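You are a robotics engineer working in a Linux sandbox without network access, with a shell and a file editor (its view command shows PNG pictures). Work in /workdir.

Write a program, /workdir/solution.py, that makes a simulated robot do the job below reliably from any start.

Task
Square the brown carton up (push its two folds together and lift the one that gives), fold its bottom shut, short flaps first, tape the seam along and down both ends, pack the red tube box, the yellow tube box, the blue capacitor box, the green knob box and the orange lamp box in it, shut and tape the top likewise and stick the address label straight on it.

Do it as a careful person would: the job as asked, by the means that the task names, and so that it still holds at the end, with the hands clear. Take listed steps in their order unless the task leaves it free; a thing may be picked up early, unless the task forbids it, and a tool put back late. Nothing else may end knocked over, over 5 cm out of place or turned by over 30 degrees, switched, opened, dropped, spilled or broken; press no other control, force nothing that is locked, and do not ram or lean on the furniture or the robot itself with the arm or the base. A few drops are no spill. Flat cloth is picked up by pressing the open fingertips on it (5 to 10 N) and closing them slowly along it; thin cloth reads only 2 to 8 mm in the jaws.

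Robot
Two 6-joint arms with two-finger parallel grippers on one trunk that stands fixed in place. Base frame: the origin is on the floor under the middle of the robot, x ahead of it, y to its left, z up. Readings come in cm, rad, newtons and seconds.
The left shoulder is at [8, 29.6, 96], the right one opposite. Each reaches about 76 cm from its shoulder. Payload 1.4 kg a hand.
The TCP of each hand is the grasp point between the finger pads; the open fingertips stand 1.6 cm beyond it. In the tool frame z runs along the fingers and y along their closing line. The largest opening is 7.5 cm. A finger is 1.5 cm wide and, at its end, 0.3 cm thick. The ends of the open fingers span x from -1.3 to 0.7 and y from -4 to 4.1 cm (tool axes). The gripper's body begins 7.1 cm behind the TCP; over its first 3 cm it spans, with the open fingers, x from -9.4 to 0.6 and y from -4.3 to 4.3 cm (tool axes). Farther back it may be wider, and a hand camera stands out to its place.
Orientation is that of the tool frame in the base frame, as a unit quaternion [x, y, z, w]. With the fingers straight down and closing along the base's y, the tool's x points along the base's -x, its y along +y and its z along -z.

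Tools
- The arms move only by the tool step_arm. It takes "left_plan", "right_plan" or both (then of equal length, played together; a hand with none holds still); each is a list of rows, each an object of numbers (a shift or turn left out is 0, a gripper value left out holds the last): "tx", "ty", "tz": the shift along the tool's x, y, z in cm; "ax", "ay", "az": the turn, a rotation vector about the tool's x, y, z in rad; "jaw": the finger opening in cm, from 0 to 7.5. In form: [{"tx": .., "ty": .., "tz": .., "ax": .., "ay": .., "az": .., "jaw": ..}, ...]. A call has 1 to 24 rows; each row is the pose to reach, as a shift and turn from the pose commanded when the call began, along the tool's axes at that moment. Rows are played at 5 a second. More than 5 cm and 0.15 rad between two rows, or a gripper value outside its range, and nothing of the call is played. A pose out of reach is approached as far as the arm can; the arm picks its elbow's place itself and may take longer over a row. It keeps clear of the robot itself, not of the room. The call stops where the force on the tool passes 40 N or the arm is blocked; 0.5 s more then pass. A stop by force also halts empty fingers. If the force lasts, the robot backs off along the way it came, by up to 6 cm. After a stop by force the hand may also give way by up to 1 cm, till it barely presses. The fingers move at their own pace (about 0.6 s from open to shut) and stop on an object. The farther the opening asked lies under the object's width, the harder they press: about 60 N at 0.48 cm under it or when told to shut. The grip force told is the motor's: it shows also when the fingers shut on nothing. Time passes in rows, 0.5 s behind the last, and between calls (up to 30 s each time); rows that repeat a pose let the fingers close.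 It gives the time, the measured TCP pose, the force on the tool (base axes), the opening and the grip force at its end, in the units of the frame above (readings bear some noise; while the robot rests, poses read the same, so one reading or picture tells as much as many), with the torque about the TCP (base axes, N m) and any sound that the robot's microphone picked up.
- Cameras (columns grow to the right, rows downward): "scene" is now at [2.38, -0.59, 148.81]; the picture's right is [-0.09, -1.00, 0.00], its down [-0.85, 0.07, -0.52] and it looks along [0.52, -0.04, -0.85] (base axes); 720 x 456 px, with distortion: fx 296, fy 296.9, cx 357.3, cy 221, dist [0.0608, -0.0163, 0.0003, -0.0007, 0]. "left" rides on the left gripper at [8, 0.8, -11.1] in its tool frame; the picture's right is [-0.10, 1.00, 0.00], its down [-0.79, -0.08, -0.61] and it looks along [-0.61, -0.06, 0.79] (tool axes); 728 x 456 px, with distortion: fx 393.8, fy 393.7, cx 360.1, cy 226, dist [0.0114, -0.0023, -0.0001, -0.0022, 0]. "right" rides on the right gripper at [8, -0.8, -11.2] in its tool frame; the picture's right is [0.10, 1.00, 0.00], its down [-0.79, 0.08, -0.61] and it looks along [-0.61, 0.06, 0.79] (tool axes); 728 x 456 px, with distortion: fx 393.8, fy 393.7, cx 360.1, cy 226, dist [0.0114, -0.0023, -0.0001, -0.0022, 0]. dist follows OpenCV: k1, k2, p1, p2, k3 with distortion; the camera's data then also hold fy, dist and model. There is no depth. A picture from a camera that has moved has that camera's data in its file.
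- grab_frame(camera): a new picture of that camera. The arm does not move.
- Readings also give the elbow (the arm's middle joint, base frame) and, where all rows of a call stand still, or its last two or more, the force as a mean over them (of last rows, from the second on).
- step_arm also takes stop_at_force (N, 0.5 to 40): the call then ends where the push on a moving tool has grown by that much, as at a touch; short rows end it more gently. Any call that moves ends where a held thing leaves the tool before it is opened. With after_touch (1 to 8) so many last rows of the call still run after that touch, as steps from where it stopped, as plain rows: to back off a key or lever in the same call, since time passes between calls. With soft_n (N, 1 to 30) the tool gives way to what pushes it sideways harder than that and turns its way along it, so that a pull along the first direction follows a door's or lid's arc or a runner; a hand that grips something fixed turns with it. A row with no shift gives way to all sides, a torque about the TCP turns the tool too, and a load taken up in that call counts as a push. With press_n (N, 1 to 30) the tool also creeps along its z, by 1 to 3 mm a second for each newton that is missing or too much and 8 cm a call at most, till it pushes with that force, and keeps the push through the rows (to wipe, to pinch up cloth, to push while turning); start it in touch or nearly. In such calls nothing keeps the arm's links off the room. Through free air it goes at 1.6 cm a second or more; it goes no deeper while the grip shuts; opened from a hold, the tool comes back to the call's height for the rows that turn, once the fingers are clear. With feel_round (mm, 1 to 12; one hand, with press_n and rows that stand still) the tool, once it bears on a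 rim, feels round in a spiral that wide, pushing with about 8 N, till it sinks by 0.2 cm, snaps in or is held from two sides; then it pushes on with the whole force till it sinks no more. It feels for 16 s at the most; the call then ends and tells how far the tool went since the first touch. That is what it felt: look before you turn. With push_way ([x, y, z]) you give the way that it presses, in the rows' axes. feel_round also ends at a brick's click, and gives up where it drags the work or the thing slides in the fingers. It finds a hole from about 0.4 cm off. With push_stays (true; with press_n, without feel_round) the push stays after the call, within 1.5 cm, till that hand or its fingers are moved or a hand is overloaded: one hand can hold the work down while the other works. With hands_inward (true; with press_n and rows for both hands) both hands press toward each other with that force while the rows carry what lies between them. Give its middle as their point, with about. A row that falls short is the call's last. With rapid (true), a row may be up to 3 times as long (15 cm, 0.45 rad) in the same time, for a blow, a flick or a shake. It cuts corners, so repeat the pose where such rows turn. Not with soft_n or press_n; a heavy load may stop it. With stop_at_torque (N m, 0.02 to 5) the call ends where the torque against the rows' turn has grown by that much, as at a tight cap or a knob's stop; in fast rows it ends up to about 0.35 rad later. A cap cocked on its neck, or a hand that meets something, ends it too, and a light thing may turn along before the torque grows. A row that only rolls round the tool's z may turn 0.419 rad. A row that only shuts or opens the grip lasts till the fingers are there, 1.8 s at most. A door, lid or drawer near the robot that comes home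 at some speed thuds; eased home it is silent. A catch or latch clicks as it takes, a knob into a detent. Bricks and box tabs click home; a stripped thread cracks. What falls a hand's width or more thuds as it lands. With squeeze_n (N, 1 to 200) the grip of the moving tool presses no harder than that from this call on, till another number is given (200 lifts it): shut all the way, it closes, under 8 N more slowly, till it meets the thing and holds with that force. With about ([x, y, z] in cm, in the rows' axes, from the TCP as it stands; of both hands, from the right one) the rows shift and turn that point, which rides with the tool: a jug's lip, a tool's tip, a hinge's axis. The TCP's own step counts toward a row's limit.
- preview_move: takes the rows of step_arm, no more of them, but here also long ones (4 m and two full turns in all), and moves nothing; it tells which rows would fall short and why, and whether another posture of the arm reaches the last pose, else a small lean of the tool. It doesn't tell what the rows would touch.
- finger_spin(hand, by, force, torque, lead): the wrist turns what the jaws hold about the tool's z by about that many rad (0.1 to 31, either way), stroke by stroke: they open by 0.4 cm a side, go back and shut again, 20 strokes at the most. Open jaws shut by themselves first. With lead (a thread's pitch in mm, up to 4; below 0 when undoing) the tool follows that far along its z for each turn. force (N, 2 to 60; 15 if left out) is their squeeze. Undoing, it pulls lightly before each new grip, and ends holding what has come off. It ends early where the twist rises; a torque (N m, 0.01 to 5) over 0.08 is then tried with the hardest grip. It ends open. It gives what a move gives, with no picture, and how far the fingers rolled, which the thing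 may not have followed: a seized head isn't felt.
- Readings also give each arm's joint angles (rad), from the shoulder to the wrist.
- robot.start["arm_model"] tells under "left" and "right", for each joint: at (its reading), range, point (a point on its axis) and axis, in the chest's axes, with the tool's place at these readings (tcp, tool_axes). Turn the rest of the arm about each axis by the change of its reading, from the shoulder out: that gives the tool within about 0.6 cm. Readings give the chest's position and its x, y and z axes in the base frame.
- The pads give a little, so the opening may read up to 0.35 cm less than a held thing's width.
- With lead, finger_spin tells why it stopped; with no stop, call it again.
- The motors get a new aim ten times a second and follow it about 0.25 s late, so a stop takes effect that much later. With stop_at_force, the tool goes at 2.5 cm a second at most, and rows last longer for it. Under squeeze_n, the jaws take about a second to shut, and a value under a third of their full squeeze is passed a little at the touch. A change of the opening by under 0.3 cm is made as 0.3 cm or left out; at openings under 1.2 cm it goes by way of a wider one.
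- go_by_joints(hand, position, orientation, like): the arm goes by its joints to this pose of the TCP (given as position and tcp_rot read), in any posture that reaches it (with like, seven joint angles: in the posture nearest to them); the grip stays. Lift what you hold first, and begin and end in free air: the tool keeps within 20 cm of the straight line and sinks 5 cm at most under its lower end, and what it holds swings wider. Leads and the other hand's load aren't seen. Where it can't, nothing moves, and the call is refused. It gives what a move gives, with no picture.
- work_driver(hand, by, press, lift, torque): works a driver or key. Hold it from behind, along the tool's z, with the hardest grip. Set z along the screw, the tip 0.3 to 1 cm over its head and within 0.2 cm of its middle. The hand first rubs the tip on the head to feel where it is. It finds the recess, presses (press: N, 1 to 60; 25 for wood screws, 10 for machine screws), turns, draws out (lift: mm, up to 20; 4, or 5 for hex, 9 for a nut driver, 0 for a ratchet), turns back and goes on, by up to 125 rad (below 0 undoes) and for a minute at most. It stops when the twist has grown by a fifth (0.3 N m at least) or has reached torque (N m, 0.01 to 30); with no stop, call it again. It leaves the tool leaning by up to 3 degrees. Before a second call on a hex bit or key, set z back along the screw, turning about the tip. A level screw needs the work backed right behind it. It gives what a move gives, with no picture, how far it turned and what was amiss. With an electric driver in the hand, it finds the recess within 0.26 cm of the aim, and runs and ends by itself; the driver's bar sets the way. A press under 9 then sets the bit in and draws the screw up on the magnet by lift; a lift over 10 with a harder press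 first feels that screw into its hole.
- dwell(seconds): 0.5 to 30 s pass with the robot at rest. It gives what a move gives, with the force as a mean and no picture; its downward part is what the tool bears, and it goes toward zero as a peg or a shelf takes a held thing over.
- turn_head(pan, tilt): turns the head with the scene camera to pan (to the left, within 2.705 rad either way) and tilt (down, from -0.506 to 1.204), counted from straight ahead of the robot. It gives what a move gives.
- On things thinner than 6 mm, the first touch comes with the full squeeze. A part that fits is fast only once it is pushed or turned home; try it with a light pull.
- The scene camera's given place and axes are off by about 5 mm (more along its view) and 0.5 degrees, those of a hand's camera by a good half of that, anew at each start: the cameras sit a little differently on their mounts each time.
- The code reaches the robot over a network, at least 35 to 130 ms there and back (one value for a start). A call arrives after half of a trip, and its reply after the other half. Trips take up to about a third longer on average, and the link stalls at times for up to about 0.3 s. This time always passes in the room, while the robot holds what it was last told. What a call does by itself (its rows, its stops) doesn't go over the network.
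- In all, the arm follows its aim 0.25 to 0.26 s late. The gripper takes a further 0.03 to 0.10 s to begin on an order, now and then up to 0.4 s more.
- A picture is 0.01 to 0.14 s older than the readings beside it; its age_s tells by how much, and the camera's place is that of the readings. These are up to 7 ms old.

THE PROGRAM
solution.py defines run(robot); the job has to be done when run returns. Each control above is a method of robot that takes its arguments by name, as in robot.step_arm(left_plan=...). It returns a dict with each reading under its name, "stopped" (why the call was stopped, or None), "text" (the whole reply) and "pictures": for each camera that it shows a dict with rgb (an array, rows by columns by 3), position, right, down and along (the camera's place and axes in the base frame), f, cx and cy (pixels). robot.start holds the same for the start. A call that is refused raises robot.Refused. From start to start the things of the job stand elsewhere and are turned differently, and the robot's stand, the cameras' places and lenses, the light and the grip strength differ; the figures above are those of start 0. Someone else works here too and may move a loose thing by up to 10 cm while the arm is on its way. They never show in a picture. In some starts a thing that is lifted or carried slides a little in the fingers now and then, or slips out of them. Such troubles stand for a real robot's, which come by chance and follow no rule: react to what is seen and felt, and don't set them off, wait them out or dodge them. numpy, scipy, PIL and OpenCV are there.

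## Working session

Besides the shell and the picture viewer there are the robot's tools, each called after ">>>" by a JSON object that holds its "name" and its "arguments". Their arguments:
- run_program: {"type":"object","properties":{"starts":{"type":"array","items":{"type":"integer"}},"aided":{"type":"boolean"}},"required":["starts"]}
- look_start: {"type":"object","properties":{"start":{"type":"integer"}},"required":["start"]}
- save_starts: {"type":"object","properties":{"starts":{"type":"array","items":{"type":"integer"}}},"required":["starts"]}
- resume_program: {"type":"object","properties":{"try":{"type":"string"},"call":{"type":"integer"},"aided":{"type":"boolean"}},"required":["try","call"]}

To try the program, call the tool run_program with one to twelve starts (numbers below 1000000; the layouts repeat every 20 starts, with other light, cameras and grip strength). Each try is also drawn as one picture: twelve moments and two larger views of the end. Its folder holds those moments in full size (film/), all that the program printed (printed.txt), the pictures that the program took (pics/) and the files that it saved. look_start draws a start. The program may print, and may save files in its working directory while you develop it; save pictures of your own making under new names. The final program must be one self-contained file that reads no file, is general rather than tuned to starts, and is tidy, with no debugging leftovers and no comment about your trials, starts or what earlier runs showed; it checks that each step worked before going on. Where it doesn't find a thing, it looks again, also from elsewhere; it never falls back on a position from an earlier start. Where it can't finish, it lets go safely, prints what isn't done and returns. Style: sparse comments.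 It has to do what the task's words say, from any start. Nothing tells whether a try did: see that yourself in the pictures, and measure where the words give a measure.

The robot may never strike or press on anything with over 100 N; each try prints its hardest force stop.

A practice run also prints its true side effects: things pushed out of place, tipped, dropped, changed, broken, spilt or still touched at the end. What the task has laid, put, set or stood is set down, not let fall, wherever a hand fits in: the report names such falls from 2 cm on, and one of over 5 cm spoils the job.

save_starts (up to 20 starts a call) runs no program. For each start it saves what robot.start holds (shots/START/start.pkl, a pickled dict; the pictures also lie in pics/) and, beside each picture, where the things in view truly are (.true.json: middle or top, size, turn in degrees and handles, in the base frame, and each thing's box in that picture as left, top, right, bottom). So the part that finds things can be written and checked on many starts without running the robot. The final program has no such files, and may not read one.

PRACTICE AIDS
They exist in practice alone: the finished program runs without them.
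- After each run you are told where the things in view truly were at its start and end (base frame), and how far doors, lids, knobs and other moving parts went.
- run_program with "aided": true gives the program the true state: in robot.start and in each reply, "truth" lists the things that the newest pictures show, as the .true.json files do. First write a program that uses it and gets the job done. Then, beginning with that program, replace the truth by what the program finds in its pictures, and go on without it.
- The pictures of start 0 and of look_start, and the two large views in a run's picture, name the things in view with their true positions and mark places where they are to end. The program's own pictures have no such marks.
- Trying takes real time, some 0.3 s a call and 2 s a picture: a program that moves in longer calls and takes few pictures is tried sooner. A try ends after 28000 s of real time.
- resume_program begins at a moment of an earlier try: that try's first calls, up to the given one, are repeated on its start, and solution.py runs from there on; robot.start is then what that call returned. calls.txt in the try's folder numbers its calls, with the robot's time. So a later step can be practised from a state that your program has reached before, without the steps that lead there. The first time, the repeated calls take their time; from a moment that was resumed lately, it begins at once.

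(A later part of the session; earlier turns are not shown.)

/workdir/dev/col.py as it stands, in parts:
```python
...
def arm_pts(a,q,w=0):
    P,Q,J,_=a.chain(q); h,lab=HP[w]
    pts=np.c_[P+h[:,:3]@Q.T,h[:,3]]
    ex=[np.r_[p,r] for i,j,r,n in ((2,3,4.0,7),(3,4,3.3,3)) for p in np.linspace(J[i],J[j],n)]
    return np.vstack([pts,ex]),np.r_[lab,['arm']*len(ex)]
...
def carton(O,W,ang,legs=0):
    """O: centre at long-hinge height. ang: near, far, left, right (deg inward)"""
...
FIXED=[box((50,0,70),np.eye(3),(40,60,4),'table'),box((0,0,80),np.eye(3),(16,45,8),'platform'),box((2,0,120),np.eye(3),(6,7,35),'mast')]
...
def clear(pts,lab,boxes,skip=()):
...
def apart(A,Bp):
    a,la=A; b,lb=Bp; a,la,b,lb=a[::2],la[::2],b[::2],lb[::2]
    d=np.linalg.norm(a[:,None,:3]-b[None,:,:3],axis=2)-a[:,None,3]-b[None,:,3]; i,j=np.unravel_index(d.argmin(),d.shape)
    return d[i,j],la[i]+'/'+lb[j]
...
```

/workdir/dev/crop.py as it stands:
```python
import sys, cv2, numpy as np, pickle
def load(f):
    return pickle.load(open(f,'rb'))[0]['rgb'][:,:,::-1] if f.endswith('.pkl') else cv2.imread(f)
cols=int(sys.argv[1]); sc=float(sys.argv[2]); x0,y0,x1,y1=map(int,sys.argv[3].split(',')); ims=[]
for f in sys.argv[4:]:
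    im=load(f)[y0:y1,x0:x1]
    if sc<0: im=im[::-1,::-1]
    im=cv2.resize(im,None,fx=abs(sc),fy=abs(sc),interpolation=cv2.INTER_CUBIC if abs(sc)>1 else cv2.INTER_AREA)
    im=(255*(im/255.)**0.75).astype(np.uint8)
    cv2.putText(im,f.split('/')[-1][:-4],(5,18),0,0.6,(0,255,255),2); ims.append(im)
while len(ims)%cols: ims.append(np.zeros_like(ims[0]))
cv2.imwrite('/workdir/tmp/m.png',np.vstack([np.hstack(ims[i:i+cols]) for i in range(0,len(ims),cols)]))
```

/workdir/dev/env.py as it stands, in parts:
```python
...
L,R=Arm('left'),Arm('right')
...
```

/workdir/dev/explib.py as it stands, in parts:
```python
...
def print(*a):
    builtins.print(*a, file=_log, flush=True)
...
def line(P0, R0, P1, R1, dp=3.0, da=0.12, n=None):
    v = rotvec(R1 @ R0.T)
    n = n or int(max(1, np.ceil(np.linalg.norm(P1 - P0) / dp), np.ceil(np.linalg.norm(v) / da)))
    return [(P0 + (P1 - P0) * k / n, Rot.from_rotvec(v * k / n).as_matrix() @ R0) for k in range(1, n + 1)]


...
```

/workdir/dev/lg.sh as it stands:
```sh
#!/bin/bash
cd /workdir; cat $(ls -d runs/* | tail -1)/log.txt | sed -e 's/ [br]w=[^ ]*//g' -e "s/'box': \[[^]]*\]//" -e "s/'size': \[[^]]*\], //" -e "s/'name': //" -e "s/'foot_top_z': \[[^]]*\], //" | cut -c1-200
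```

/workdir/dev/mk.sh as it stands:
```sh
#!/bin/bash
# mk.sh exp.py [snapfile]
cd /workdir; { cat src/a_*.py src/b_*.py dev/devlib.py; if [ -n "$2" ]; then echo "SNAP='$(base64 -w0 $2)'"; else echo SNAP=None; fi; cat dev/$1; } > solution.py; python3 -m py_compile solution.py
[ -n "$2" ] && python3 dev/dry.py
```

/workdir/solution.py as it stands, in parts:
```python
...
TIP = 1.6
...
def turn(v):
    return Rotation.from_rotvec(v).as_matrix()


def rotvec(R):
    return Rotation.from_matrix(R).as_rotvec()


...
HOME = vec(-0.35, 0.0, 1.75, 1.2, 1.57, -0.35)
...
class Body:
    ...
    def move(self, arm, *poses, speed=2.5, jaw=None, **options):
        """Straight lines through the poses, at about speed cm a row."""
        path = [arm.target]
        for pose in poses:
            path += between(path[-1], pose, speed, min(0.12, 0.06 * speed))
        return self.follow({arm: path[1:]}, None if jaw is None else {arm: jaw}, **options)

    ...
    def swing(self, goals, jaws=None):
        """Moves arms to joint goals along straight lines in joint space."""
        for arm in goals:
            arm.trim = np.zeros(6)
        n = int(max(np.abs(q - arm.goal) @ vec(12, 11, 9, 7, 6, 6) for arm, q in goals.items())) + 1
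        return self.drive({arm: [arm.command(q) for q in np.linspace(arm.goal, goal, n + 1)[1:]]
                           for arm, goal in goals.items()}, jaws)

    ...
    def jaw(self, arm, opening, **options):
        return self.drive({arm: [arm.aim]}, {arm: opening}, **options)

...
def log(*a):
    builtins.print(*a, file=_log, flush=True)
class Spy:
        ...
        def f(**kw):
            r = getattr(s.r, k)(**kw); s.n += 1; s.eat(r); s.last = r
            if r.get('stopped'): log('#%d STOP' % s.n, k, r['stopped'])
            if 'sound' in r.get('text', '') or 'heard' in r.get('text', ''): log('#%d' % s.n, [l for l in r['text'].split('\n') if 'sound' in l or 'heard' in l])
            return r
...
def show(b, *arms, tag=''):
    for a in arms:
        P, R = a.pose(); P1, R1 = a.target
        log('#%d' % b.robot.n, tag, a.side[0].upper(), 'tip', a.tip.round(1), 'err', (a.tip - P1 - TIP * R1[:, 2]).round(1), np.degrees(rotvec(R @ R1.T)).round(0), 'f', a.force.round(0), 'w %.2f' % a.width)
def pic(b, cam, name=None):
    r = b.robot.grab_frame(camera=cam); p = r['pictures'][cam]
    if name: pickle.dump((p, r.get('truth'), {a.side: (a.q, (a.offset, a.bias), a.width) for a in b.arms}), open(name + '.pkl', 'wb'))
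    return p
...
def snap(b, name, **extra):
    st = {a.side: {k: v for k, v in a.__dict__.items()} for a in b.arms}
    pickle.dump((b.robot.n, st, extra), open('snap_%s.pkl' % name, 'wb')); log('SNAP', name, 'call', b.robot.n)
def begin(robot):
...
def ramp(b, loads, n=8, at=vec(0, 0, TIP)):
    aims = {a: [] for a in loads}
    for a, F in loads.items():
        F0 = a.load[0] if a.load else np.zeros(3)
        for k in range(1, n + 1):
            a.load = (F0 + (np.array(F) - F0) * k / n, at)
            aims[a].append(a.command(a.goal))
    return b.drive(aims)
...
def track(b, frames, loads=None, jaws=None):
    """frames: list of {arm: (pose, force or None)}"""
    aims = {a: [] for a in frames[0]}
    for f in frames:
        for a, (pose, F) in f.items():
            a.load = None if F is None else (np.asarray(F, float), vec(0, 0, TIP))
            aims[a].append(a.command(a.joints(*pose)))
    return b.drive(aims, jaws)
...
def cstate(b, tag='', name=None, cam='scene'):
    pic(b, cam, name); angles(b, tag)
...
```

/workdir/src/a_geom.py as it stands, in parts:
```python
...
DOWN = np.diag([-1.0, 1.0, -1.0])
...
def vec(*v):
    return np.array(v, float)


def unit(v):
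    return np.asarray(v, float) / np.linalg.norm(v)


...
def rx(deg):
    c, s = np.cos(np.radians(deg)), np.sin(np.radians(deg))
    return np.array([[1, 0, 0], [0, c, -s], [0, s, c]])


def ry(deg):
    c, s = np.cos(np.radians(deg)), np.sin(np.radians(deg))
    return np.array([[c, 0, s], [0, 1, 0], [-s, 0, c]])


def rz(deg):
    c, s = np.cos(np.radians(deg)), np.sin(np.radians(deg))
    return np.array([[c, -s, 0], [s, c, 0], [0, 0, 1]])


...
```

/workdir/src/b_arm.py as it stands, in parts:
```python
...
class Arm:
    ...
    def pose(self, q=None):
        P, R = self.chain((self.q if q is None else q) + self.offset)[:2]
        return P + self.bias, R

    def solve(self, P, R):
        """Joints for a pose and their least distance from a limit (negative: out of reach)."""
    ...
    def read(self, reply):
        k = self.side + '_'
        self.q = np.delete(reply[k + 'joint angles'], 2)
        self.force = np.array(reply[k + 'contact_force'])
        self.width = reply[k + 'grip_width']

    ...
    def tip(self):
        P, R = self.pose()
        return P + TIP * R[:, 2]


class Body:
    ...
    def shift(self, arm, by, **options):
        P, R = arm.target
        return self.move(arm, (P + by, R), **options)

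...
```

View /workdir/tmp/m.png

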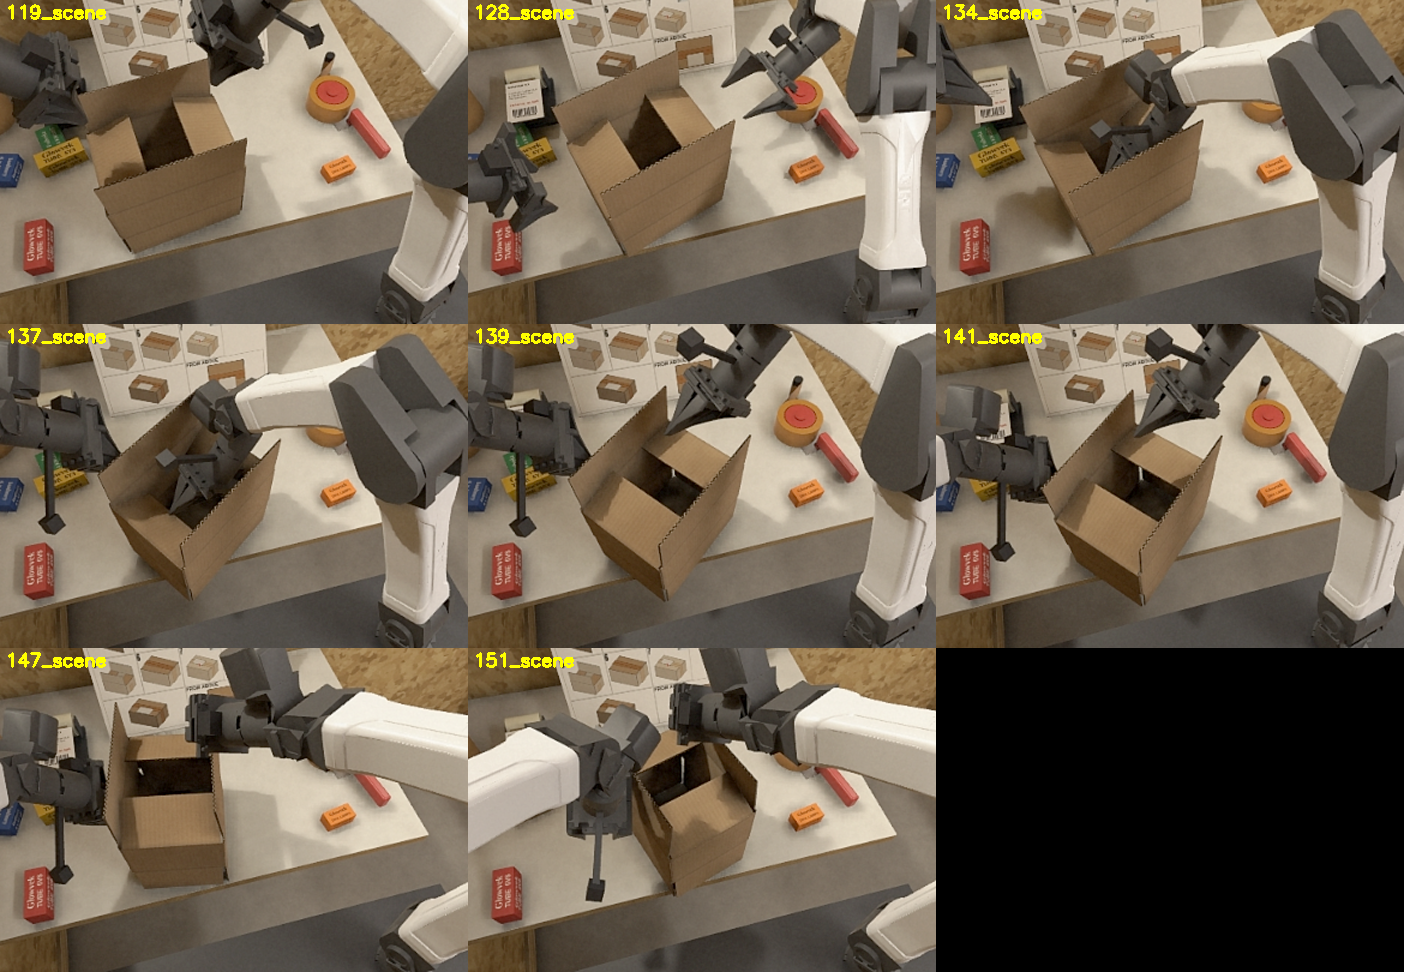

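```bash
cd /workdir
cat > tmp/s2.py <<'EOF'
exec(open('/workdir/dev/col.py').read())
import itertools
BEL=unit([-7.8,0,-7.1])
QH=ry(-5)@rx(42)@rz(-90)@DOWN
def lp(k,th,Q,y,d=3,up=0):
    e=Q@BEL; al=np.degrees(np.arctan2(e[2],k*e[0])); s,c=np.sin(np.radians(th)),np.cos(np.radians(th)); t=min(th,90-al)
    H=vec(-k*8.6,y,0); u=vec(k*s,0,c); n=vec(-k*c,0,s)
    if th<90-al: return H+8.5*u-d*vec(k*np.cos(np.radians(al)),0,np.sin(np.radians(al)))+(0.6+up)*Z,al
    return H+(8.5-d)*u+0.55*n,al
def ev(a,k,Q,y,first):
    m=99;cl=(99,'');ap=(99,'')
    for O,W in poses:
        for th,up in ((0,2.5),(0,0),(30,0),(60,0),(90,0)):
            q,room=a.solve(*tip(O+W@lp(k,th,Q,y,3,up)[0],W@Q)); m=min(m,np.degrees(room))
            if m<8: return m,cl,ap
    for O,W in poses[:2]:
        for th in (10,30,50,90):
            q,room=a.solve(*tip(O+W@lp(k,th,Q,y)[0],W@Q)); o=0 if first else 90
            B=carton(O,W,(th,o,100,100) if k>0 else (o,th,100,100)); A=arm_pts(a,q)
            cl=min(cl,clear(*A,B+FIXED,[('tip','*'),('finger','*'),('rail','near' if k>0 else 'far')]))
            if first and th<=50: ap=min(ap,apart(A,arm_pts(R,R.solve(*tip(O+W@[3.3*k,6.5,-1 if th<50 else 3],W@QH))[0])))
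    return m,cl,ap
for psi,cy in ((16,-3),):
  poses=[(vec(cx,cy,z),rz(psi)) for cx in (40,45) for z in (92.65,84.3)]
  for a,k,first in ((L,-1,1),(L,1,1),(R,1,0),(R,-1,0)):
    res=[]
    for az,be,ro,y in itertools.product(range(30,121,10),range(30,81,5),range(-130,131,10),(7,)):
        Q=rz(a.sign*az)@ry(-be)@rz(a.sign*ro)@DOWN
        al=lp(k,0,Q,0)[1]
        if not 27<al<36 or abs((Q@BEL)[0])<0.55: continue
        m,cl,ap=ev(a,k,Q,-y*a.sign,first)
        if m>=8: res.append((min(m,8*cl[0],8*ap[0]),m,cl,ap,az,be,ro,al))
    res.sort(key=lambda r:-r[0]); print(a.side,k)
    for r in res[:6]: print('  ik %.0f clear %.1f %s apart %.1f %s az %d be %d roll %d alpha %.0f'%(r[1],*r[2],*r[3],*r[4:]))
EOF
time python3 tmp/s2.py
```

```text
left -1
  ik 21 clear 3.7 rail/near apart 6.1 finger/tip az 90 be 75 roll 70 alpha 31
  ik 15 clear 3.4 rail/near apart 6.0 finger/tip az 90 be 70 roll 70 alpha 34
  ik 13 clear 3.6 rail/wall apart 6.6 finger/tip az 100 be 80 roll 70 alpha 32
  ik 11 clear 1.5 rail/near apart 5.6 finger/tip az 80 be 75 roll 70 alpha 28
  ik 22 clear 1.3 rail/near apart 5.4 rail/cam az 80 be 70 roll 70 alpha 31
  ik 10 clear 1.1 rail/near apart 3.9 rail/cam az 80 be 60 roll 80 alpha 29
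left 1
  ik 27 clear 3.3 rail/far apart 6.6 rail/cam az 80 be 45 roll -110 alpha 28
  ik 29 clear 3.1 rail/far apart 5.7 rail/cam az 80 be 50 roll -90 alpha 34
  ik 27 clear 3.0 rail/far apart 6.5 finger/tip az 80 be 50 roll -100 alpha 29
  ik 24 clear 3.4 rail/far apart 6.3 finger/tip az 80 be 55 roll -90 alpha 31
  ik 27 clear 2.8 rail/far apart 5.8 rail/cam az 80 be 40 roll -110 alpha 32
  ik 22 clear 2.9 rail/far apart 5.7 rail/cam az 90 be 65 roll -80 alpha 29
right 1
  ik 10 clear 4.8 rail/wall apart 99.0  az 80 be 55 roll -90 alpha 31
  ik 10 clear 4.6 rail/wall apart 99.0  az 80 be 60 roll -80 alpha 36
  ik 10 clear 5.2 rail/wall apart 99.0  az 80 be 50 roll -90 alpha 34
  ik 9 clear 5.1 rail/wall apart 99.0  az 80 be 50 roll -100 alpha 29
  ik 9 clear 4.5 rail/wall apart 99.0  az 80 be 60 roll -90 alpha 28
  ik 9 clear 5.4 rail/wall apart 99.0  az 80 be 45 roll -110 alpha 28
right -1
  ik 23 clear 2.6 rail/near apart 99.0  az 30 be 50 roll 80 alpha 36
  ik 15 clear 2.0 rail/near apart 99.0  az 40 be 55 roll 80 alpha 30
  ik 24 clear 1.8 rail/near apart 99.0  az 30 be 55 roll 80 alpha 32
  ik 16 clear 1.7 rail/near apart 99.0  az 50 be 60 roll 70 alpha 34
  ik 13 clear 2.8 rail/near apart 99.0  az 40 be 50 roll 80 alpha 34
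  ik 13 clear 2.7 rail/near apart 99.0  az 30 be 50 roll 90 alpha 28
real	0m3.854s
user	0m3.460s
sys	0m0.447s
```

```bash
cd /workdir; cat > dev/e30.py <<'EOF'
def hand(a, az, be, ro): return rz(a.sign * az) @ ry(-be) @ rz(a.sign * ro) @ DOWN
BEL = unit([-7.8, 0, -7.1])
def mix(A, B, s): return turn(rotvec(B @ A.T) * np.clip(s, 0, 1)) @ A
def run(robot):
    b = begin(robot); L, R = b.arms
    S = {'O': vec(41.1, -2.9, 92.65), 'psi': 18}
    def at(p, Q, F=None):
        W = rz(S['psi']); return tip(S['O'] + W @ p, W @ Q), None if F is None else W @ F
    def relook(tag):
        cstate(b, tag); t = b.robot.seen.get('brown carton inside')
        if t: S['O'], S['psi'] = vec(*t['top'][:2], 92.65), t['yaw'] + 90; log('     ', S)
    QH = ry(-5) @ rx(42) @ rz(-90) @ DOWN
    QL = hand(L, 90, 40, 0)
    def long(a, th, up=0, F=1, d=2.8):
        k = -a.sign; Q = hand(L, 80, 50, -95) if a is L else hand(R, 35, 52, 80); y = 5 * k
        e = Q @ BEL; al = np.degrees(np.arctan2(e[2], k * e[0])); s, c = np.sin(np.radians(th)), np.cos(np.radians(th))
        H, u, n = vec(-k * 8.6, y, 0), vec(k * s, 0, c), vec(-k * c, 0, s)
        if th < 90 - al:
            sa, ca = np.sin(np.radians(al)), np.cos(np.radians(al))
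            return at(H + 8.5 * u - d * vec(k * ca, 0, sa) + (0.5 + up) * Z, Q, F * 4.1 / np.sin(np.radians(al + max(th, 10))) * vec(k * sa, 0, -ca))
        if a is L: Q = mix(Q, QL, (th - 62) / 28)
        return at(H + (8.5 - d) * u + 0.5 * n, Q, -F * 6 * n)
    def arc(a, t0, t1): track(b, [{a: long(a, t, F=min(1, 0.3 + t / 14))} for t in np.linspace(t0, t1, int(abs(t1 - t0) / 4) + 1)])
    b.swing({R: R.joints(*at(vec(2.5, -4, 9), QH)[0]), L: L.joints(*(lambda P, Q: (P + rz(18) @ vec(-2, 8, 0), Q))(*long(L, 0, 4)[0]))}, {L: 0, R: 0})
    b.move(R, at(vec(3, 6.5, 5), QH)[0], speed=2)
    track(b, [{R: at(vec(3, 6.5, z), QH, vec(0, 0, -np.interp(z, [-0.8, 3], [3.5, 0])))} for z in np.linspace(5, -0.8, 8)]); show(b, R); cstate(b, 'held')
    b.move(L, long(L, 0, 3)[0], long(L, 0, 0.3)[0], speed=1.2)
    arc(L, 0, 24); show(b, L, R); cstate(b, 'near 24')
    arc(L, 24, 52); show(b, L, R); cstate(b, 'near 52')
    track(b, [{R: at(vec(3.5, 6.5 - 1.6 * max(z, 0), z), QH)} for z in np.linspace(-0.8, 9, 10)]); cstate(b, 'holder out')
    arc(L, 52, 90); ramp(b, {L: [0, 0, -11]}, 3); show(b, L); relook('near 90')
    b.swing({R: R.joints(*(lambda P, Q: (P + rz(18) @ vec(0, -6, 0), Q))(*long(R, 0, 4)[0]))}); b.move(R, long(R, 0, 3)[0], long(R, 0, 0.3)[0], speed=1.2)
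    arc(R, 0, 40); show(b, L, R); cstate(b, 'far 40')
    arc(R, 40, 90); show(b, L, R); relook('far 90')
    snap(b, 'shut', truth=b.robot.truth)
    L.load = (vec(0, 0, -4), vec(0, 0, TIP))
    b.move(L, at(vec(-1.5, 5, 2), QL)[0], speed=1); b.jaw(L, 4.5)
    track(b, [{L: at(vec(-0.6 * (z - 0.6), 5, z), QL, vec(0, 0, -np.interp(z, [0.6, 2], [14, 4])))} for z in np.linspace(2, 0.6, 8)]); show(b, L); cstate(b, 'both')
    track(b, [{R: at(vec(2.9, -5 - z, z), hand(R, 35, 52, 80))} for z in np.linspace(0.5, 10, 8)]); show(b, L); relook('right off')
    b.swing({R: HOME}); pic(b, 'left'); pic(b, 'scene')
    snap(b, 'held', truth=b.robot.truth)
EOF
cat > dev/dry.py <<'EOF'
import os,sys,traceback
os.chdir('/workdir/tmp')
g={'__name__':'x'}; exec(compile(open('/workdir/solution.py').read(),'/workdir/solution.py','exec'),g)
np=g['np']
c={}; exec(open('/workdir/dev/col.py').read(),c)
Spy0=g["Spy"]
Spy0.seen={}
class Mock:
    Refused=RuntimeError; start={}
    def __getattr__(s,k): return lambda **kw:{'pictures':{kw.get('camera'):None},'stopped':None}
worst={}; near={}
def where(): return [x for x in traceback.extract_stack() if x.name=='run'][-1]
def drive(s,aims,jaws=None,**o):
    n=max(map(len,aims.values()))
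    for k in range(n):
        q={a:(aims[a][min(k,len(aims[a])-1)]*(len(aims[a])>1 and k<n-1)+a.goal*(not(len(aims[a])>1 and k<n-1)) if a in aims else a.goal)+a.offset for a in s.arms}
        d=c['apart'](*[c['arm_pts'](a,q[a]) for a in s.arms]); f=where()
        if d[0]<2.5 and d[0]<near.get(f.lineno,(9,))[0]: near[f.lineno]=(d[0],d[1],f.line[:70])
    for a in aims: a.q=a.goal.copy(); a.aim=aims[a][-1]
g['Body'].drive=drive; g['Body'].settle=lambda *a,**k:None
def joints(s,P,R):
    q,room=s.solve(P,R); f=where()
    if room<0.1:
        k=(s.side,f.line[:70]); j=np.argmin(np.minimum(q-g['LIMITS'][:,0],g['LIMITS'][:,1]-q))+1
        if k not in worst or room<worst[k][0]: worst[k]=(room,j,P.round())
    return q
g['Arm'].joints=joints
for k in ('pic','cstate','angles','snap','show'): g[k]=lambda *a,**k:None
try: g['run'](Mock())
except Exception: print(''.join(traceback.format_exc().splitlines(True)[-4:]))
for k,v in worst.items(): print('IK',k,'%.0f q%d'%(np.degrees(v[0]),v[1]),v[2])
for k,v in near.items(): print('NEAR %.1f %s %s'%v)
EOF
dev/mk.sh e30.py runs/039_start10/snap_work.pkl
```

```text
IK ('right', 'track(b, [{R: at(vec(3.5, 6.5 - 1.6 * max(z, 0), z), QH)} for z in np.') -2 q4 [ 47. -10. 103.]
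IK ('right', 'track(b, [{R: at(vec(2.9, -5 - z, z), hand(R, 35, 52, 80))} for z in n') 3 q6 [ 48. -17. 104.]
```

```bash
cd /workdir; python3 - <<'EOF'
s=open('dev/e30.py').read()
s=s.replace("track(b, [{R: at(vec(3.5, 6.5 - 1.6 * max(z, 0), z), QH)} for z in np.linspace(-0.8, 9, 10)])","R.load = None; b.move(R, at(vec(3.3, 6.5, 4), QH)[0], at(vec(3.3, -15, 5), ry(-8) @ QH)[0], speed=2)")
s=s.replace("vec(2.9, -5 - z, z)","vec(2.9 - z / 3, -5 - z, z)").replace("np.linspace(0.5, 10, 8)","np.linspace(0.5, 7, 6)")
open('dev/e30.py','w').write(s)
EOF
dev/mk.sh e30.py runs/039_start10/snap_work.pkl
python3 - <<'EOF'
exec(open('/workdir/dev/col.py').read())
def hand(a, az, be, ro): return rz(a.sign * az) @ ry(-be) @ rz(a.sign * ro) @ DOWN
W=rz(18);O=vec(41.1,-2.9,92.65);QH=ry(-5)@rx(42)@rz(-90)@DOWN
def chk(a,p0,p1,ang):
    q0=a.solve(*p0)[0];q1=a.solve(*p1)[0]
    print([('%.1f %s'%clear(*arm_pts(a,q0+(q1-q0)*s),carton(O,W,ang,8.5))) for s in np.linspace(0,1,6)])
chk(R,tip(O+W@[3.3,-15,5],W@ry(-8)@QH),tip(O+W@[11,-11,11.3],W@hand(R,35,52,80)),(90,0,90,90))
chk(R,tip(O+W@[0,-18.4,-.4],W@ry(-8)@rx(50)@rz(-90)@DOWN),tip(O+W@[2.5,-4,9],W@QH),(0,0,70,70))
chk(L,tip(O+W@[0,18.4,-.4],W@ry(-8)@rx(-50)@rz(-90)@DOWN),tip(O+W@[-13,13,11.3],W@hand(L,80,50,-95)),(0,0,70,70))
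EOF
```

```text
NEAR 2.3 finger/tip R.load = None; b.move(R, at(vec(3.3, 6.5, 4), QH)[0], at(vec(3.3, -15,
['5.6 tip/far', '4.5 tip/right', '3.6 tip/right', '2.7 finger/far', '0.5 tip/far', '3.1 tip/far']
['6.0 tip/wall', '3.8 tip/wall', '3.1 tip/right', '3.9 tip/right', '4.3 finger/far', '4.0 finger/far']
['5.8 tip/wall', '5.3 tip/wall', '4.6 tip/near', '2.8 tip/near', '2.6 tip/near', '4.6 tip/near']
```

```bash
cd /workdir; sed -i 's/rz(18) @ vec(0, -6, 0)/rz(18) @ vec(0, -13, 0)/' dev/e30.py; dev/mk.sh e30.py runs/039_start10/snap_work.pkl
```

```text
IK ('right', 'b.swing({R: R.joints(*(lambda P, Q: (P + rz(18) @ vec(0, -13, 0), Q))(') 0 q6 [ 56. -18. 105.]
NEAR 2.3 finger/tip R.load = None; b.move(R, at(vec(3.3, 6.5, 4), QH)[0], at(vec(3.3, -15,
```

>>> {"name": "resume_program", "arguments": {"try": "039_start10", "call": 96, "aided": true}}

```text
start 10: the program ran to its end; ended at 242 s after 32 calls; force stops 0; side effects: order carton front bottom is still touched; picture: runs/040_start10/film.png
truly, at the start (base frame, cm): brown carton middle [49.0, -0.7, 74.2], turned -90.0 degrees; red tube box middle [36.5, 17.1, 76.0], turned -71.0 degrees; brown carton inside top [44.5, -0.7, 82.8], turned -90.0 degrees; yellow tube box middle [49.8, 18.7, 76.0], turned -156.0 degrees; blue capacitor box middle [56.7, 34.2, 75.5], turned 75.0 degrees; green knob box middle [59.4, 24.4, 75.6], turned -100.0 degrees; orange lamp box middle [38.5, -36.7, 75.5], turned -170.0 degrees; address label middle [68.5, 20.8, 81.5], turned -90.0 degrees; brown carton back bottom flap middle [39.6, -17.7, 75.2], turned to 0.0 degrees (shut 90.0, open 0.0); brown carton front bottom flap middle [39.6, -0.7, 74.2], turned to 0.0 degrees (shut 90.0,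 open 0.0); brown carton left bottom flap middle [40.0, 2.8, 74.9], turned to 0.0 degrees (shut 90.0, open 0.0); brown carton back wall middle [49.0, -17.7, 75.2], turned to 178.0 degrees (shut 90.0, open 0.0); brown carton left wall middle [49.0, 2.8, 74.9], turned to 2.0 degrees (shut 90.0, open 0.0); brown carton back top flap middle [58.4, -17.7, 75.2], turned to 0.0 degrees (shut 90.0, open 0.0); brown carton left top flap middle [58.0, 2.8, 74.9], turned to 0.0 degrees (shut 90.0, open 0.0); brown carton front top flap middle [58.4, -0.7, 74.2], turned to 0.0 degrees (shut 90.0, open 0.0)
truly, at the end (base frame, cm): brown carton middle [44.1, -3.6, 87.6], turned -122.0 degrees; red tube box middle [36.6, 27.8, 76.0], turned -92.0 degrees; yellow tube box middle [56.9, 22.3, 76.0], turned -165.0 degrees; blue capacitor box middle [56.7, 34.2, 75.5], turned 75.0 degrees; green knob box middle [62.1, 24.1, 75.6], turned -75.0 degrees; orange lamp box middle [38.5, -36.7, 75.5], turned -170.0 degrees; address label middle [68.5, 20.8, 81.5], turned -90.0 degrees; brown carton front bottom flap middle [45.7, -4.6, 96.6], turned to 25.8 degrees (shut 90.0, open 0.0); brown carton front top flap middle [44.1, -3.5, 78.3], turned to -0.9 degrees (shut 90.0, open 0.0); brown carton left bottom flap middle [55.7, -1.5, 92.8], turned to 84.3 degrees (shut 90.0, open 0.0); brown carton left wall middle [58.0, 2.2, 87.6], turned to 90.0 degrees (shut 90.0, open 0.0); brown carton left top flap middle [58.0, 2.2, 78.7], turned to 0.0 degrees (shut 90.0, open 0.0); brown carton right bottom flap middle [47.3, -14.9, 92.7], turned to 84.4 degrees (shut 90.0, open 0.0); brown carton right wall middle [45.1, -18.5, 87.6], turned to 90.0 degrees (shut 90.0, open 0.0); brown carton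 back wall middle [58.9, -12.8, 87.6], turned to 90.0 degrees (shut 90.0, open 0.0); brown carton back bottom flap middle [57.8, -12.1, 96.8], turned to 17.0 degrees (shut 90.0, open 0.0)
truly, parts that move: brown carton back bottom flap turns from 90 (shut) to 0 (open) degrees: 0 at the start, -1.5 to 38.9 on the way, 17 at the end; brown carton front bottom flap turns from 90 (shut) to 0 (open) degrees: 0 at the start, -1.5 to 46.3 on the way, 25.8 at the end; brown carton left bottom flap turns from 90 (shut) to 0 (open) degrees: 0 at the start, 0 to 105.8 on the way, 84.3 at the end; brown carton back wall turns from 90 (shut) to 0 (open) degrees: 178 at the start, 89.6 to 178 on the way, 90 at the end; brown carton left wall turns from 90 (shut) to 0 (open) degrees: 2 at the start, 2 to 90.4 on the way, 90 at the end; brown carton back top flap turns from 90 (shut) to 0 (open) degrees: 0 at the start, 0 to 6.4 on the way, 6.4 at the end; brown carton left top flap turns from 90 (shut) to 0 (open) degrees: 0 at the start, 0 to 0 on the way, 0 at the end; brown carton front top flap turns from 90 (shut) to 0 (open) degrees: 0 at the start, -4.8 to 3.4 on the way, -0.9 at the end
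```

```bash
cd /workdir; dev/lg.sh; d=$(ls -d runs/* | tail -1); python3 dev/crop.py 3 1.1 170,60,560,330 $(ls $d/pics/*scene.png | tail -10 | head -9)
```

```text
#100  R tip [42.2  4.3 91.7] err [ 0.2  0.1 -0.2] [-1. -0. -1.] f [2. 2. 6.] w 0.00
   held CARTON ([33.3, -5.7, 87.6], -71.0, 90) bbf=-0.1 btf=3.1 fbf=-1.5 lbf=102.4 ltf=0.0 lw=87.8 rbf=104.0
#103  L tip [32.7 -0.7 99.9] err [ 0.3 -0.2  0.4] [-0. -1. -0.] f [-9.  2.  5.] w 0.00
#103  R tip [42.6  4.3 91.3] err [ 0.6  0.1 -0.5] [-2. -2. -1.] f [0. 0. 6.] w 0.00
   near 24 CARTON ([33.9, -5.9, 87.6], -71.0, 90) bbf=0.2 btf=6.2 fbf=15.8 ftf=-0.3 lbf=105.3 ltf=0.0 lw=89.5 rbf=105.3
#105  L tip [36.5  0.5 97.6] err [ 1.  -0.   0.7] [-0. -3.  1.] f [-2. -1.  8.] w 0.00
#105  R tip [42.6  4.2 91.3] err [ 0.7  0.  -0.6] [-2. -2. -1.] f [1. 0. 6.] w 0.00
   near 52 CARTON ([34.0, -6.0, 87.6], -71.0, 90) bbf=0.2 fbf=46.2 ftf=-0.3 lbf=105.8 ltf=0.0 lw=89.7 rbf=105.6
   holder out CARTON ([34.0, -6.2, 87.6], -71.0, 90) bbf=0.2 fbf=46.3 ftf=0.3 lbf=86.6 ltf=0.0 lw=90.3 rbf=87.4
#110  L tip [34.4  3.9 90. ] err [-2.4  3.  -3.1] [8. 6. 1.] f [-0.  1.  0.] w 0.00
   near 90 CARTON ([38.5, -5.2, 87.6], -80.0, 90) bbf=0.2 fbf=25.3 ftf=-1.4 lbf=83.2 ltf=0.0 lw=90.4 rbf=85.2
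      {'O': array([47.  , -3.7 , 92.65]), 'psi': 10.0}
#115  L tip [34.1  4.1 89.9] err [-2.7  3.1 -3.3] [8. 7. 1.] f [-0.  1.  1.] w 0.00
#115  R tip [ 54.4  -8.1 100.3] err [ 1.2 -0.4  2.2] [ 1. -3. -2.] f [9. 1. 6.] w 0.00
   far 40 CARTON ([36.5, -5.2, 87.6], -84.0, 90) bbf=14.6 fbf=25.2 ftf=3.4 lbf=83.3 ltf=0.0 lw=90.3 rbf=85.0
#117  L tip [34.   4.1 89.9] err [-2.8  3.1 -3.3] [8. 7. 1.] f [ 1. -0.  2.] w 0.00
#117  R tip [54.1 -8.2 99.9] err [ 3.4 -0.   6.8] [  5. -12.  -3.] f [-1. -5. 16.] w 0.00
   far 90 CARTON ([36.8, -5.1, 87.6], -84.0, 90) bbf=17.6 fbf=24.9 ftf=1.0 lbf=83.5 ltf=0.0 lw=90.2 rbf=84.8
      {'O': array([45.4 , -4.3 , 92.65]), 'psi': 6.0}
SNAP shut call 118
#121  L tip [39.1  3.3 91. ] err [-5.8  2.7 -2.3] [ 6. 14.  0.] f [-11.   6.  17.] w 4.40
   both CARTON ([41.4, -3.0, 87.6], -98.0, 90) bbf=38.9 fbf=29.8 ftf=-4.8 lbf=86.8 lw=90.3 rbf=85.8
#123  L tip [41.3  3.5 86.8] err [-3.6  2.8 -6.5] [ 9. 11.  0.] f [ 0. -2.  3.] w 4.51
   right off CARTON ([44.1, -3.6, 87.6], -122.0, 90) bbf=17.0 fbf=25.8 ftf=-0.9 lbf=84.3 lw=90.0 rbf=84.4
      {'O': array([51.5 , -8.2 , 92.65]), 'psi': -32.0}
SNAP held call 128
```

View /workdir/tmp/m.png

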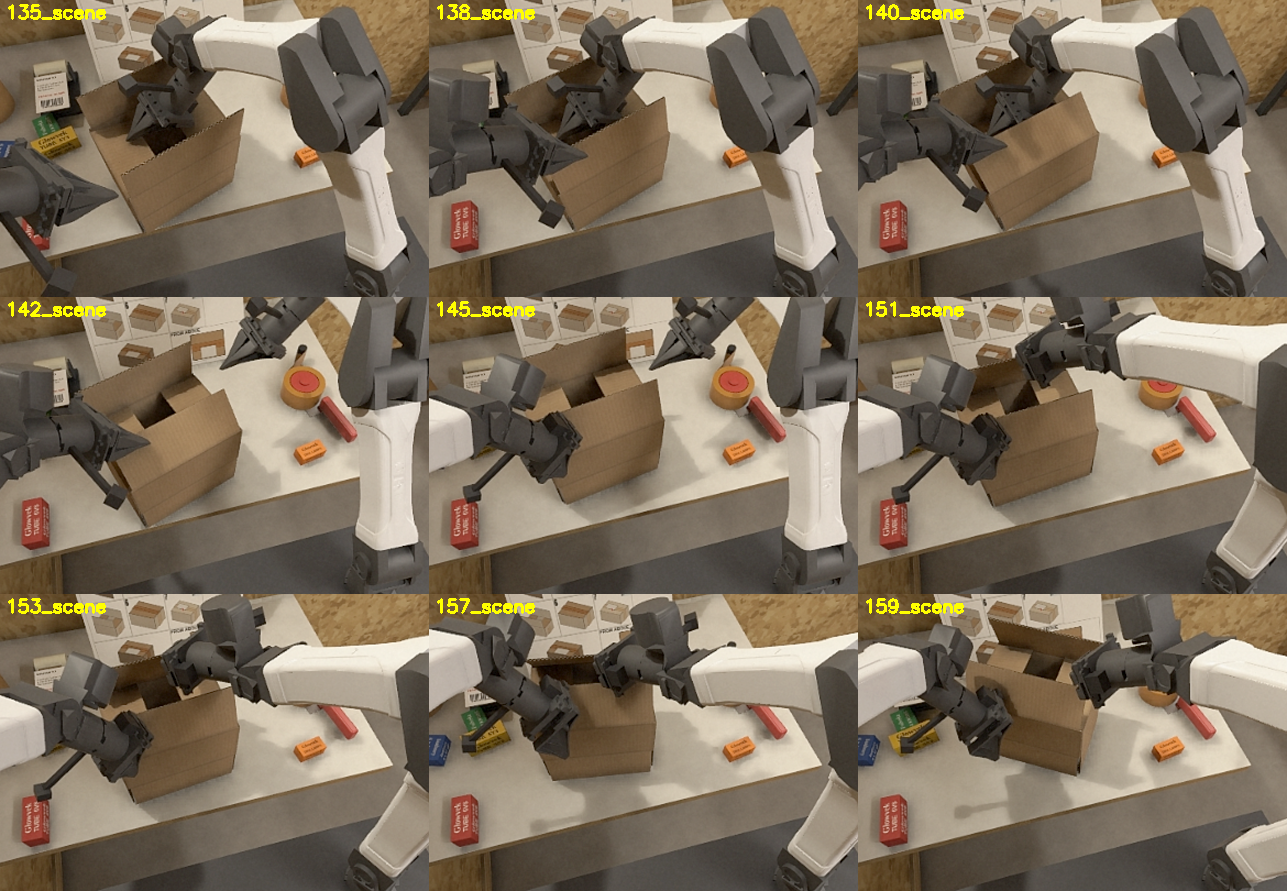

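```bash
cd /workdir; cat > dev/e31.py <<'EOF'
def hand(a, az, be, ro): return rz(a.sign * az) @ ry(-be) @ rz(a.sign * ro) @ DOWN
def run(robot):
    b = begin(robot); L, R = b.arms
    S = {'O': vec(41.3, -2.9, 92.65), 'psi': 19}
    def at(p, Q, F=None):
        W = rz(S['psi']); return tip(S['O'] + W @ p, W @ Q), None if F is None else W @ F
    def relook(tag, *arms):
        cstate(b, tag); c = b.robot.seen.get('brown carton')
        if not c: return
        W = rz(c['yaw'] + 90); O = vec(*c['centre'][:2], 92.65) + W @ vec(8.5, 0, 0); log('      centre', O.round(1))
        for a in arms:
            k = -a.sign; f = b.robot.seen.get('brown carton %s bottom flap' % ('front' if a is L else 'back'))
            if not f: continue
            th = np.radians(f['now']); E = O + W @ vec(-k * 8.6 + k * 8.5 * np.sin(th), 0, 8.5 * np.cos(th)); P, Q = a.pose()
            e, u = Q.T @ (E - P), Q.T @ W @ Y
            log('      edge', a.side, 'rel tip', (W.T @ (E - a.tip)).round(1), 'tool pts', [(e + u * (z - e[2]) / u[2]).round(1) for z in (0, -2, -4)])
    QH = ry(-5) @ rx(42) @ rz(-90) @ DOWN
    def long(a, th, up=0, F=1, t=0.4):
        k = -a.sign; Q = hand(L, 85, np.interp(th, [10, 50, 90], [42, 58, 72]), -90) if a is L else hand(R, 35, 50, 80)
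        s, c = np.sin(np.radians(th)), np.cos(np.radians(th))
        side = -np.sign(Q[2, 1]); e = Q @ vec(-7.8, 2.1 * side, -7.1); al = np.arctan2(e[2], k * e[0])
        p = vec(-k * 8.6 + k * 8.5 * s, 0, 8.5 * c + 0.2 + up) - Q @ vec(-0.7, 0.3 * side, 0) - t * e; p[1] = 5.5 * k if a is L else -6
        return at(p, Q, F * 4.1 / np.sin(al + np.radians(max(th, 10))) * vec(k * np.sin(al), 0, -np.cos(al)))
    def arc(a, t0, t1): track(b, [{a: long(a, t, F=min(1, 0.3 + t / 14))} for t in np.linspace(t0, t1, int(abs(t1 - t0) / 4) + 1)])
    b.swing({R: R.joints(*at(vec(2.5, -4, 9), QH)[0]), L: L.joints(*(lambda P, Q: (P + rz(18) @ vec(-2, 8, 0), Q))(*long(L, 0, 4)[0]))}, {L: 0, R: 0})
    b.move(R, at(vec(3, 6.5, 5), QH)[0], speed=2)
    track(b, [{R: at(vec(3, 6.5, z), QH, vec(0, 0, -np.interp(z, [-0.8, 3], [3.5, 0])))} for z in np.linspace(5, -0.8, 8)])
    b.move(L, long(L, 0, 3)[0], long(L, 0, 0.3)[0], speed=1.2)
    for t0, t1 in ((0, 16), (16, 36), (36, 56)): arc(L, t0, t1); show(b, L); relook('near %d' % t1, L)
    R.load = None; b.move(R, at(vec(3.5, 6.5, 3.5), QH)[0], at(vec(3.5, -15, 5), ry(-8) @ QH)[0], speed=2); relook('holder out', L)
    b.swing({R: R.joints(*(lambda P, Q: (P + rz(18) @ vec(-2, -11, 0), Q))(*long(R, 0, 3)[0]))}); b.move(R, long(R, 0, 3)[0], long(R, 0, 0.3)[0], speed=1.2)
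    snap(b, 'half', truth=b.robot.truth)
    for t0, t1 in ((0, 16), (16, 36), (36, 60)): arc(R, t0, t1); show(b, L, R); relook('far %d' % t1, L, R)
    snap(b, 'two', truth=b.robot.truth)
    for t0, t1 in ((60, 75), (75, 90)):
        track(b, [{a: long(a, t) for a in b.arms} for t in np.linspace(t0, t1, 5)]); show(b, L, R); relook('both %d' % t1, L, R)
    ramp(b, {L: [0, 0, -12]}, 4, vec(-3.8, 0, -1.2)); show(b, L); relook('pressed', L)
    R.load = None; b.shift(R, vec(0, -5, 6), speed=1.2); show(b, L); relook('right off', L)
    b.swing({R: HOME}); pic(b, 'left'); pic(b, 'scene')
    snap(b, 'held', truth=b.robot.truth)
EOF
dev/mk.sh e31.py runs/039_start10/snap_work.pkl
```

```text
IK ('right', 'b.swing({R: R.joints(*at(vec(2.5, -4, 9), QH)[0]), L: L.joints(*(lambd') 5 q4 [ 45.  -7. 103.]
IK ('right', 'R.load = None; b.move(R, at(vec(3.5, 6.5, 3.5), QH)[0], at(vec(3.5, -1') 4 q4 [ 50. -17.  99.]
IK ('right', 'b.swing({R: R.joints(*(lambda P, Q: (P + rz(18) @ vec(-2, -11, 0), Q))') -0 q6 [ 56. -16. 104.]
NEAR 2.3 rail/cam b.move(L, long(L, 0, 3)[0], long(L, 0, 0.3)[0], speed=1.2)
NEAR 2.1 rail/cam for t0, t1 in ((0, 16), (16, 36), (36, 56)): arc(L, t0, t1); show(b, L
```

```bash
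cd /workdir; sed -i 's/hand(R, 35, 50, 80)/hand(R, 35, 50, 72)/' dev/e31.py; dev/mk.sh e31.py runs/039_start10/snap_work.pkl
```

```text
IK ('right', 'b.swing({R: R.joints(*at(vec(2.5, -4, 9), QH)[0]), L: L.joints(*(lambd') 5 q4 [ 45.  -7. 103.]
IK ('right', 'R.load = None; b.move(R, at(vec(3.5, 6.5, 3.5), QH)[0], at(vec(3.5, -1') 4 q4 [ 50. -17.  99.]
NEAR 2.3 rail/cam b.move(L, long(L, 0, 3)[0], long(L, 0, 0.3)[0], speed=1.2)
NEAR 2.1 rail/cam for t0, t1 in ((0, 16), (16, 36), (36, 56)): arc(L, t0, t1); show(b, L
```

>>> {"name": "resume_program", "arguments": {"try": "039_start10", "call": 96, "aided": true}}

```text
start 10: the program ran to its end; ended at 238 s after 34 calls; force stops 0; side effects: order carton front bottom is still touched; picture: runs/041_start10/film.png
truly, at the start (base frame, cm): brown carton middle [49.0, -0.7, 74.2], turned -90.0 degrees; red tube box middle [36.5, 17.1, 76.0], turned -71.0 degrees; brown carton inside top [44.5, -0.7, 82.8], turned -90.0 degrees; yellow tube box middle [49.8, 18.7, 76.0], turned -156.0 degrees; blue capacitor box middle [56.7, 34.2, 75.5], turned 75.0 degrees; green knob box middle [59.4, 24.4, 75.6], turned -100.0 degrees; orange lamp box middle [38.5, -36.7, 75.5], turned -170.0 degrees; address label middle [68.5, 20.8, 81.5], turned -90.0 degrees; brown carton back bottom flap middle [39.6, -17.7, 75.2], turned to 0.0 degrees (shut 90.0, open 0.0); brown carton front bottom flap middle [39.6, -0.7, 74.2], turned to 0.0 degrees (shut 90.0, open 0.0); brown carton left bottom flap middle [40.0, 2.8, 74.9], turned to 0.0 degrees (shut 90.0, open 0.0); brown carton back wall middle [49.0, -17.7, 75.2], turned to 178.0 degrees (shut 90.0, open 0.0); brown carton left wall middle [49.0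, 2.8, 74.9], turned to 2.0 degrees (shut 90.0, open 0.0); brown carton back top flap middle [58.4, -17.7, 75.2], turned to 0.0 degrees (shut 90.0, open 0.0); brown carton left top flap middle [58.0, 2.8, 74.9], turned to 0.0 degrees (shut 90.0, open 0.0); brown carton front top flap middle [58.4, -0.7, 74.2], turned to 0.0 degrees (shut 90.0, open 0.0)
truly, at the end (base frame, cm): brown carton middle [30.7, -5.4, 87.6], turned -81.0 degrees; red tube box middle [36.6, 27.8, 76.0], turned -92.0 degrees; brown carton inside top [39.2, -4.1, 92.1], turned -81.0 degrees; yellow tube box middle [56.9, 22.3, 76.0], turned -165.0 degrees; blue capacitor box middle [56.7, 34.2, 75.5], turned 75.0 degrees; green knob box middle [62.1, 24.1, 75.6], turned -75.0 degrees; orange lamp box middle [38.5, -36.7, 75.5], turned -170.0 degrees; address label middle [68.5, 20.8, 81.5], turned -90.0 degrees; brown carton left bottom flap middle [37.9, 3.3, 92.3], turned to 90.0 degrees (shut 90.0, open 0.0); brown carton front bottom flap middle [34.9, -4.8, 92.7], turned to 90.3 degrees (shut 90.0, open 0.0); brown carton left wall middle [37.4, 7.6, 87.6], turned to 87.7 degrees (shut 90.0, open 0.0); brown carton back bottom flap middle [47.1, -3.5, 97.0], turned to 10.6 degrees (shut 90.0, open 0.0); brown carton back wall middle [47.9, -3.4, 87.7], turned to 92.3 degrees (shut 90.0, open 0.0); brown carton right bottom flap middle [40.7, -12.2, 92.3], turned to 90.0 degrees (shut 90.0, open 0.0); brown carton left top flap middle [37.5, 7.6, 78.6], turned to 0.0 degrees (shut 90.0, open 0.0); brown carton front top flap middle [31.1, -5.4, 78.3], turned to 6.0 degrees (shut 90.0, open 0.0)
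truly, parts that move: brown carton back bottom flap turns from 90 (shut) to 0 (open) degrees: 0 at the start, -1.5 to 24.9 on the way, 10.6 at the end; brown carton front bottom flap turns from 90 (shut) to 0 (open) degrees: 0 at the start, -1.5 to 90.3 on the way, 90.3 at the end; brown carton left bottom flap turns from 90 (shut) to 0 (open) degrees: 0 at the start, 0 to 102.6 on the way, 90 at the end; brown carton back wall turns from 90 (shut) to 0 (open) degrees: 178 at the start, 91.3 to 178 on the way, 92.3 at the end; brown carton left wall turns from 90 (shut) to 0 (open) degrees: 2 at the start, 2 to 88.7 on the way, 87.7 at the end; brown carton back top flap turns from 90 (shut) to 0 (open) degrees: 0 at the start, 0 to 5.1 on the way, 5.1 at the end; brown carton left top flap turns from 90 (shut) to 0 (open) degrees: 0 at the start, 0 to 0 on the way, 0 at the end; brown carton front top flap turns from 90 (shut) to 0 (open) degrees: 0 at the start, -1.8 to 6.1 on the way, 6 at the end
```

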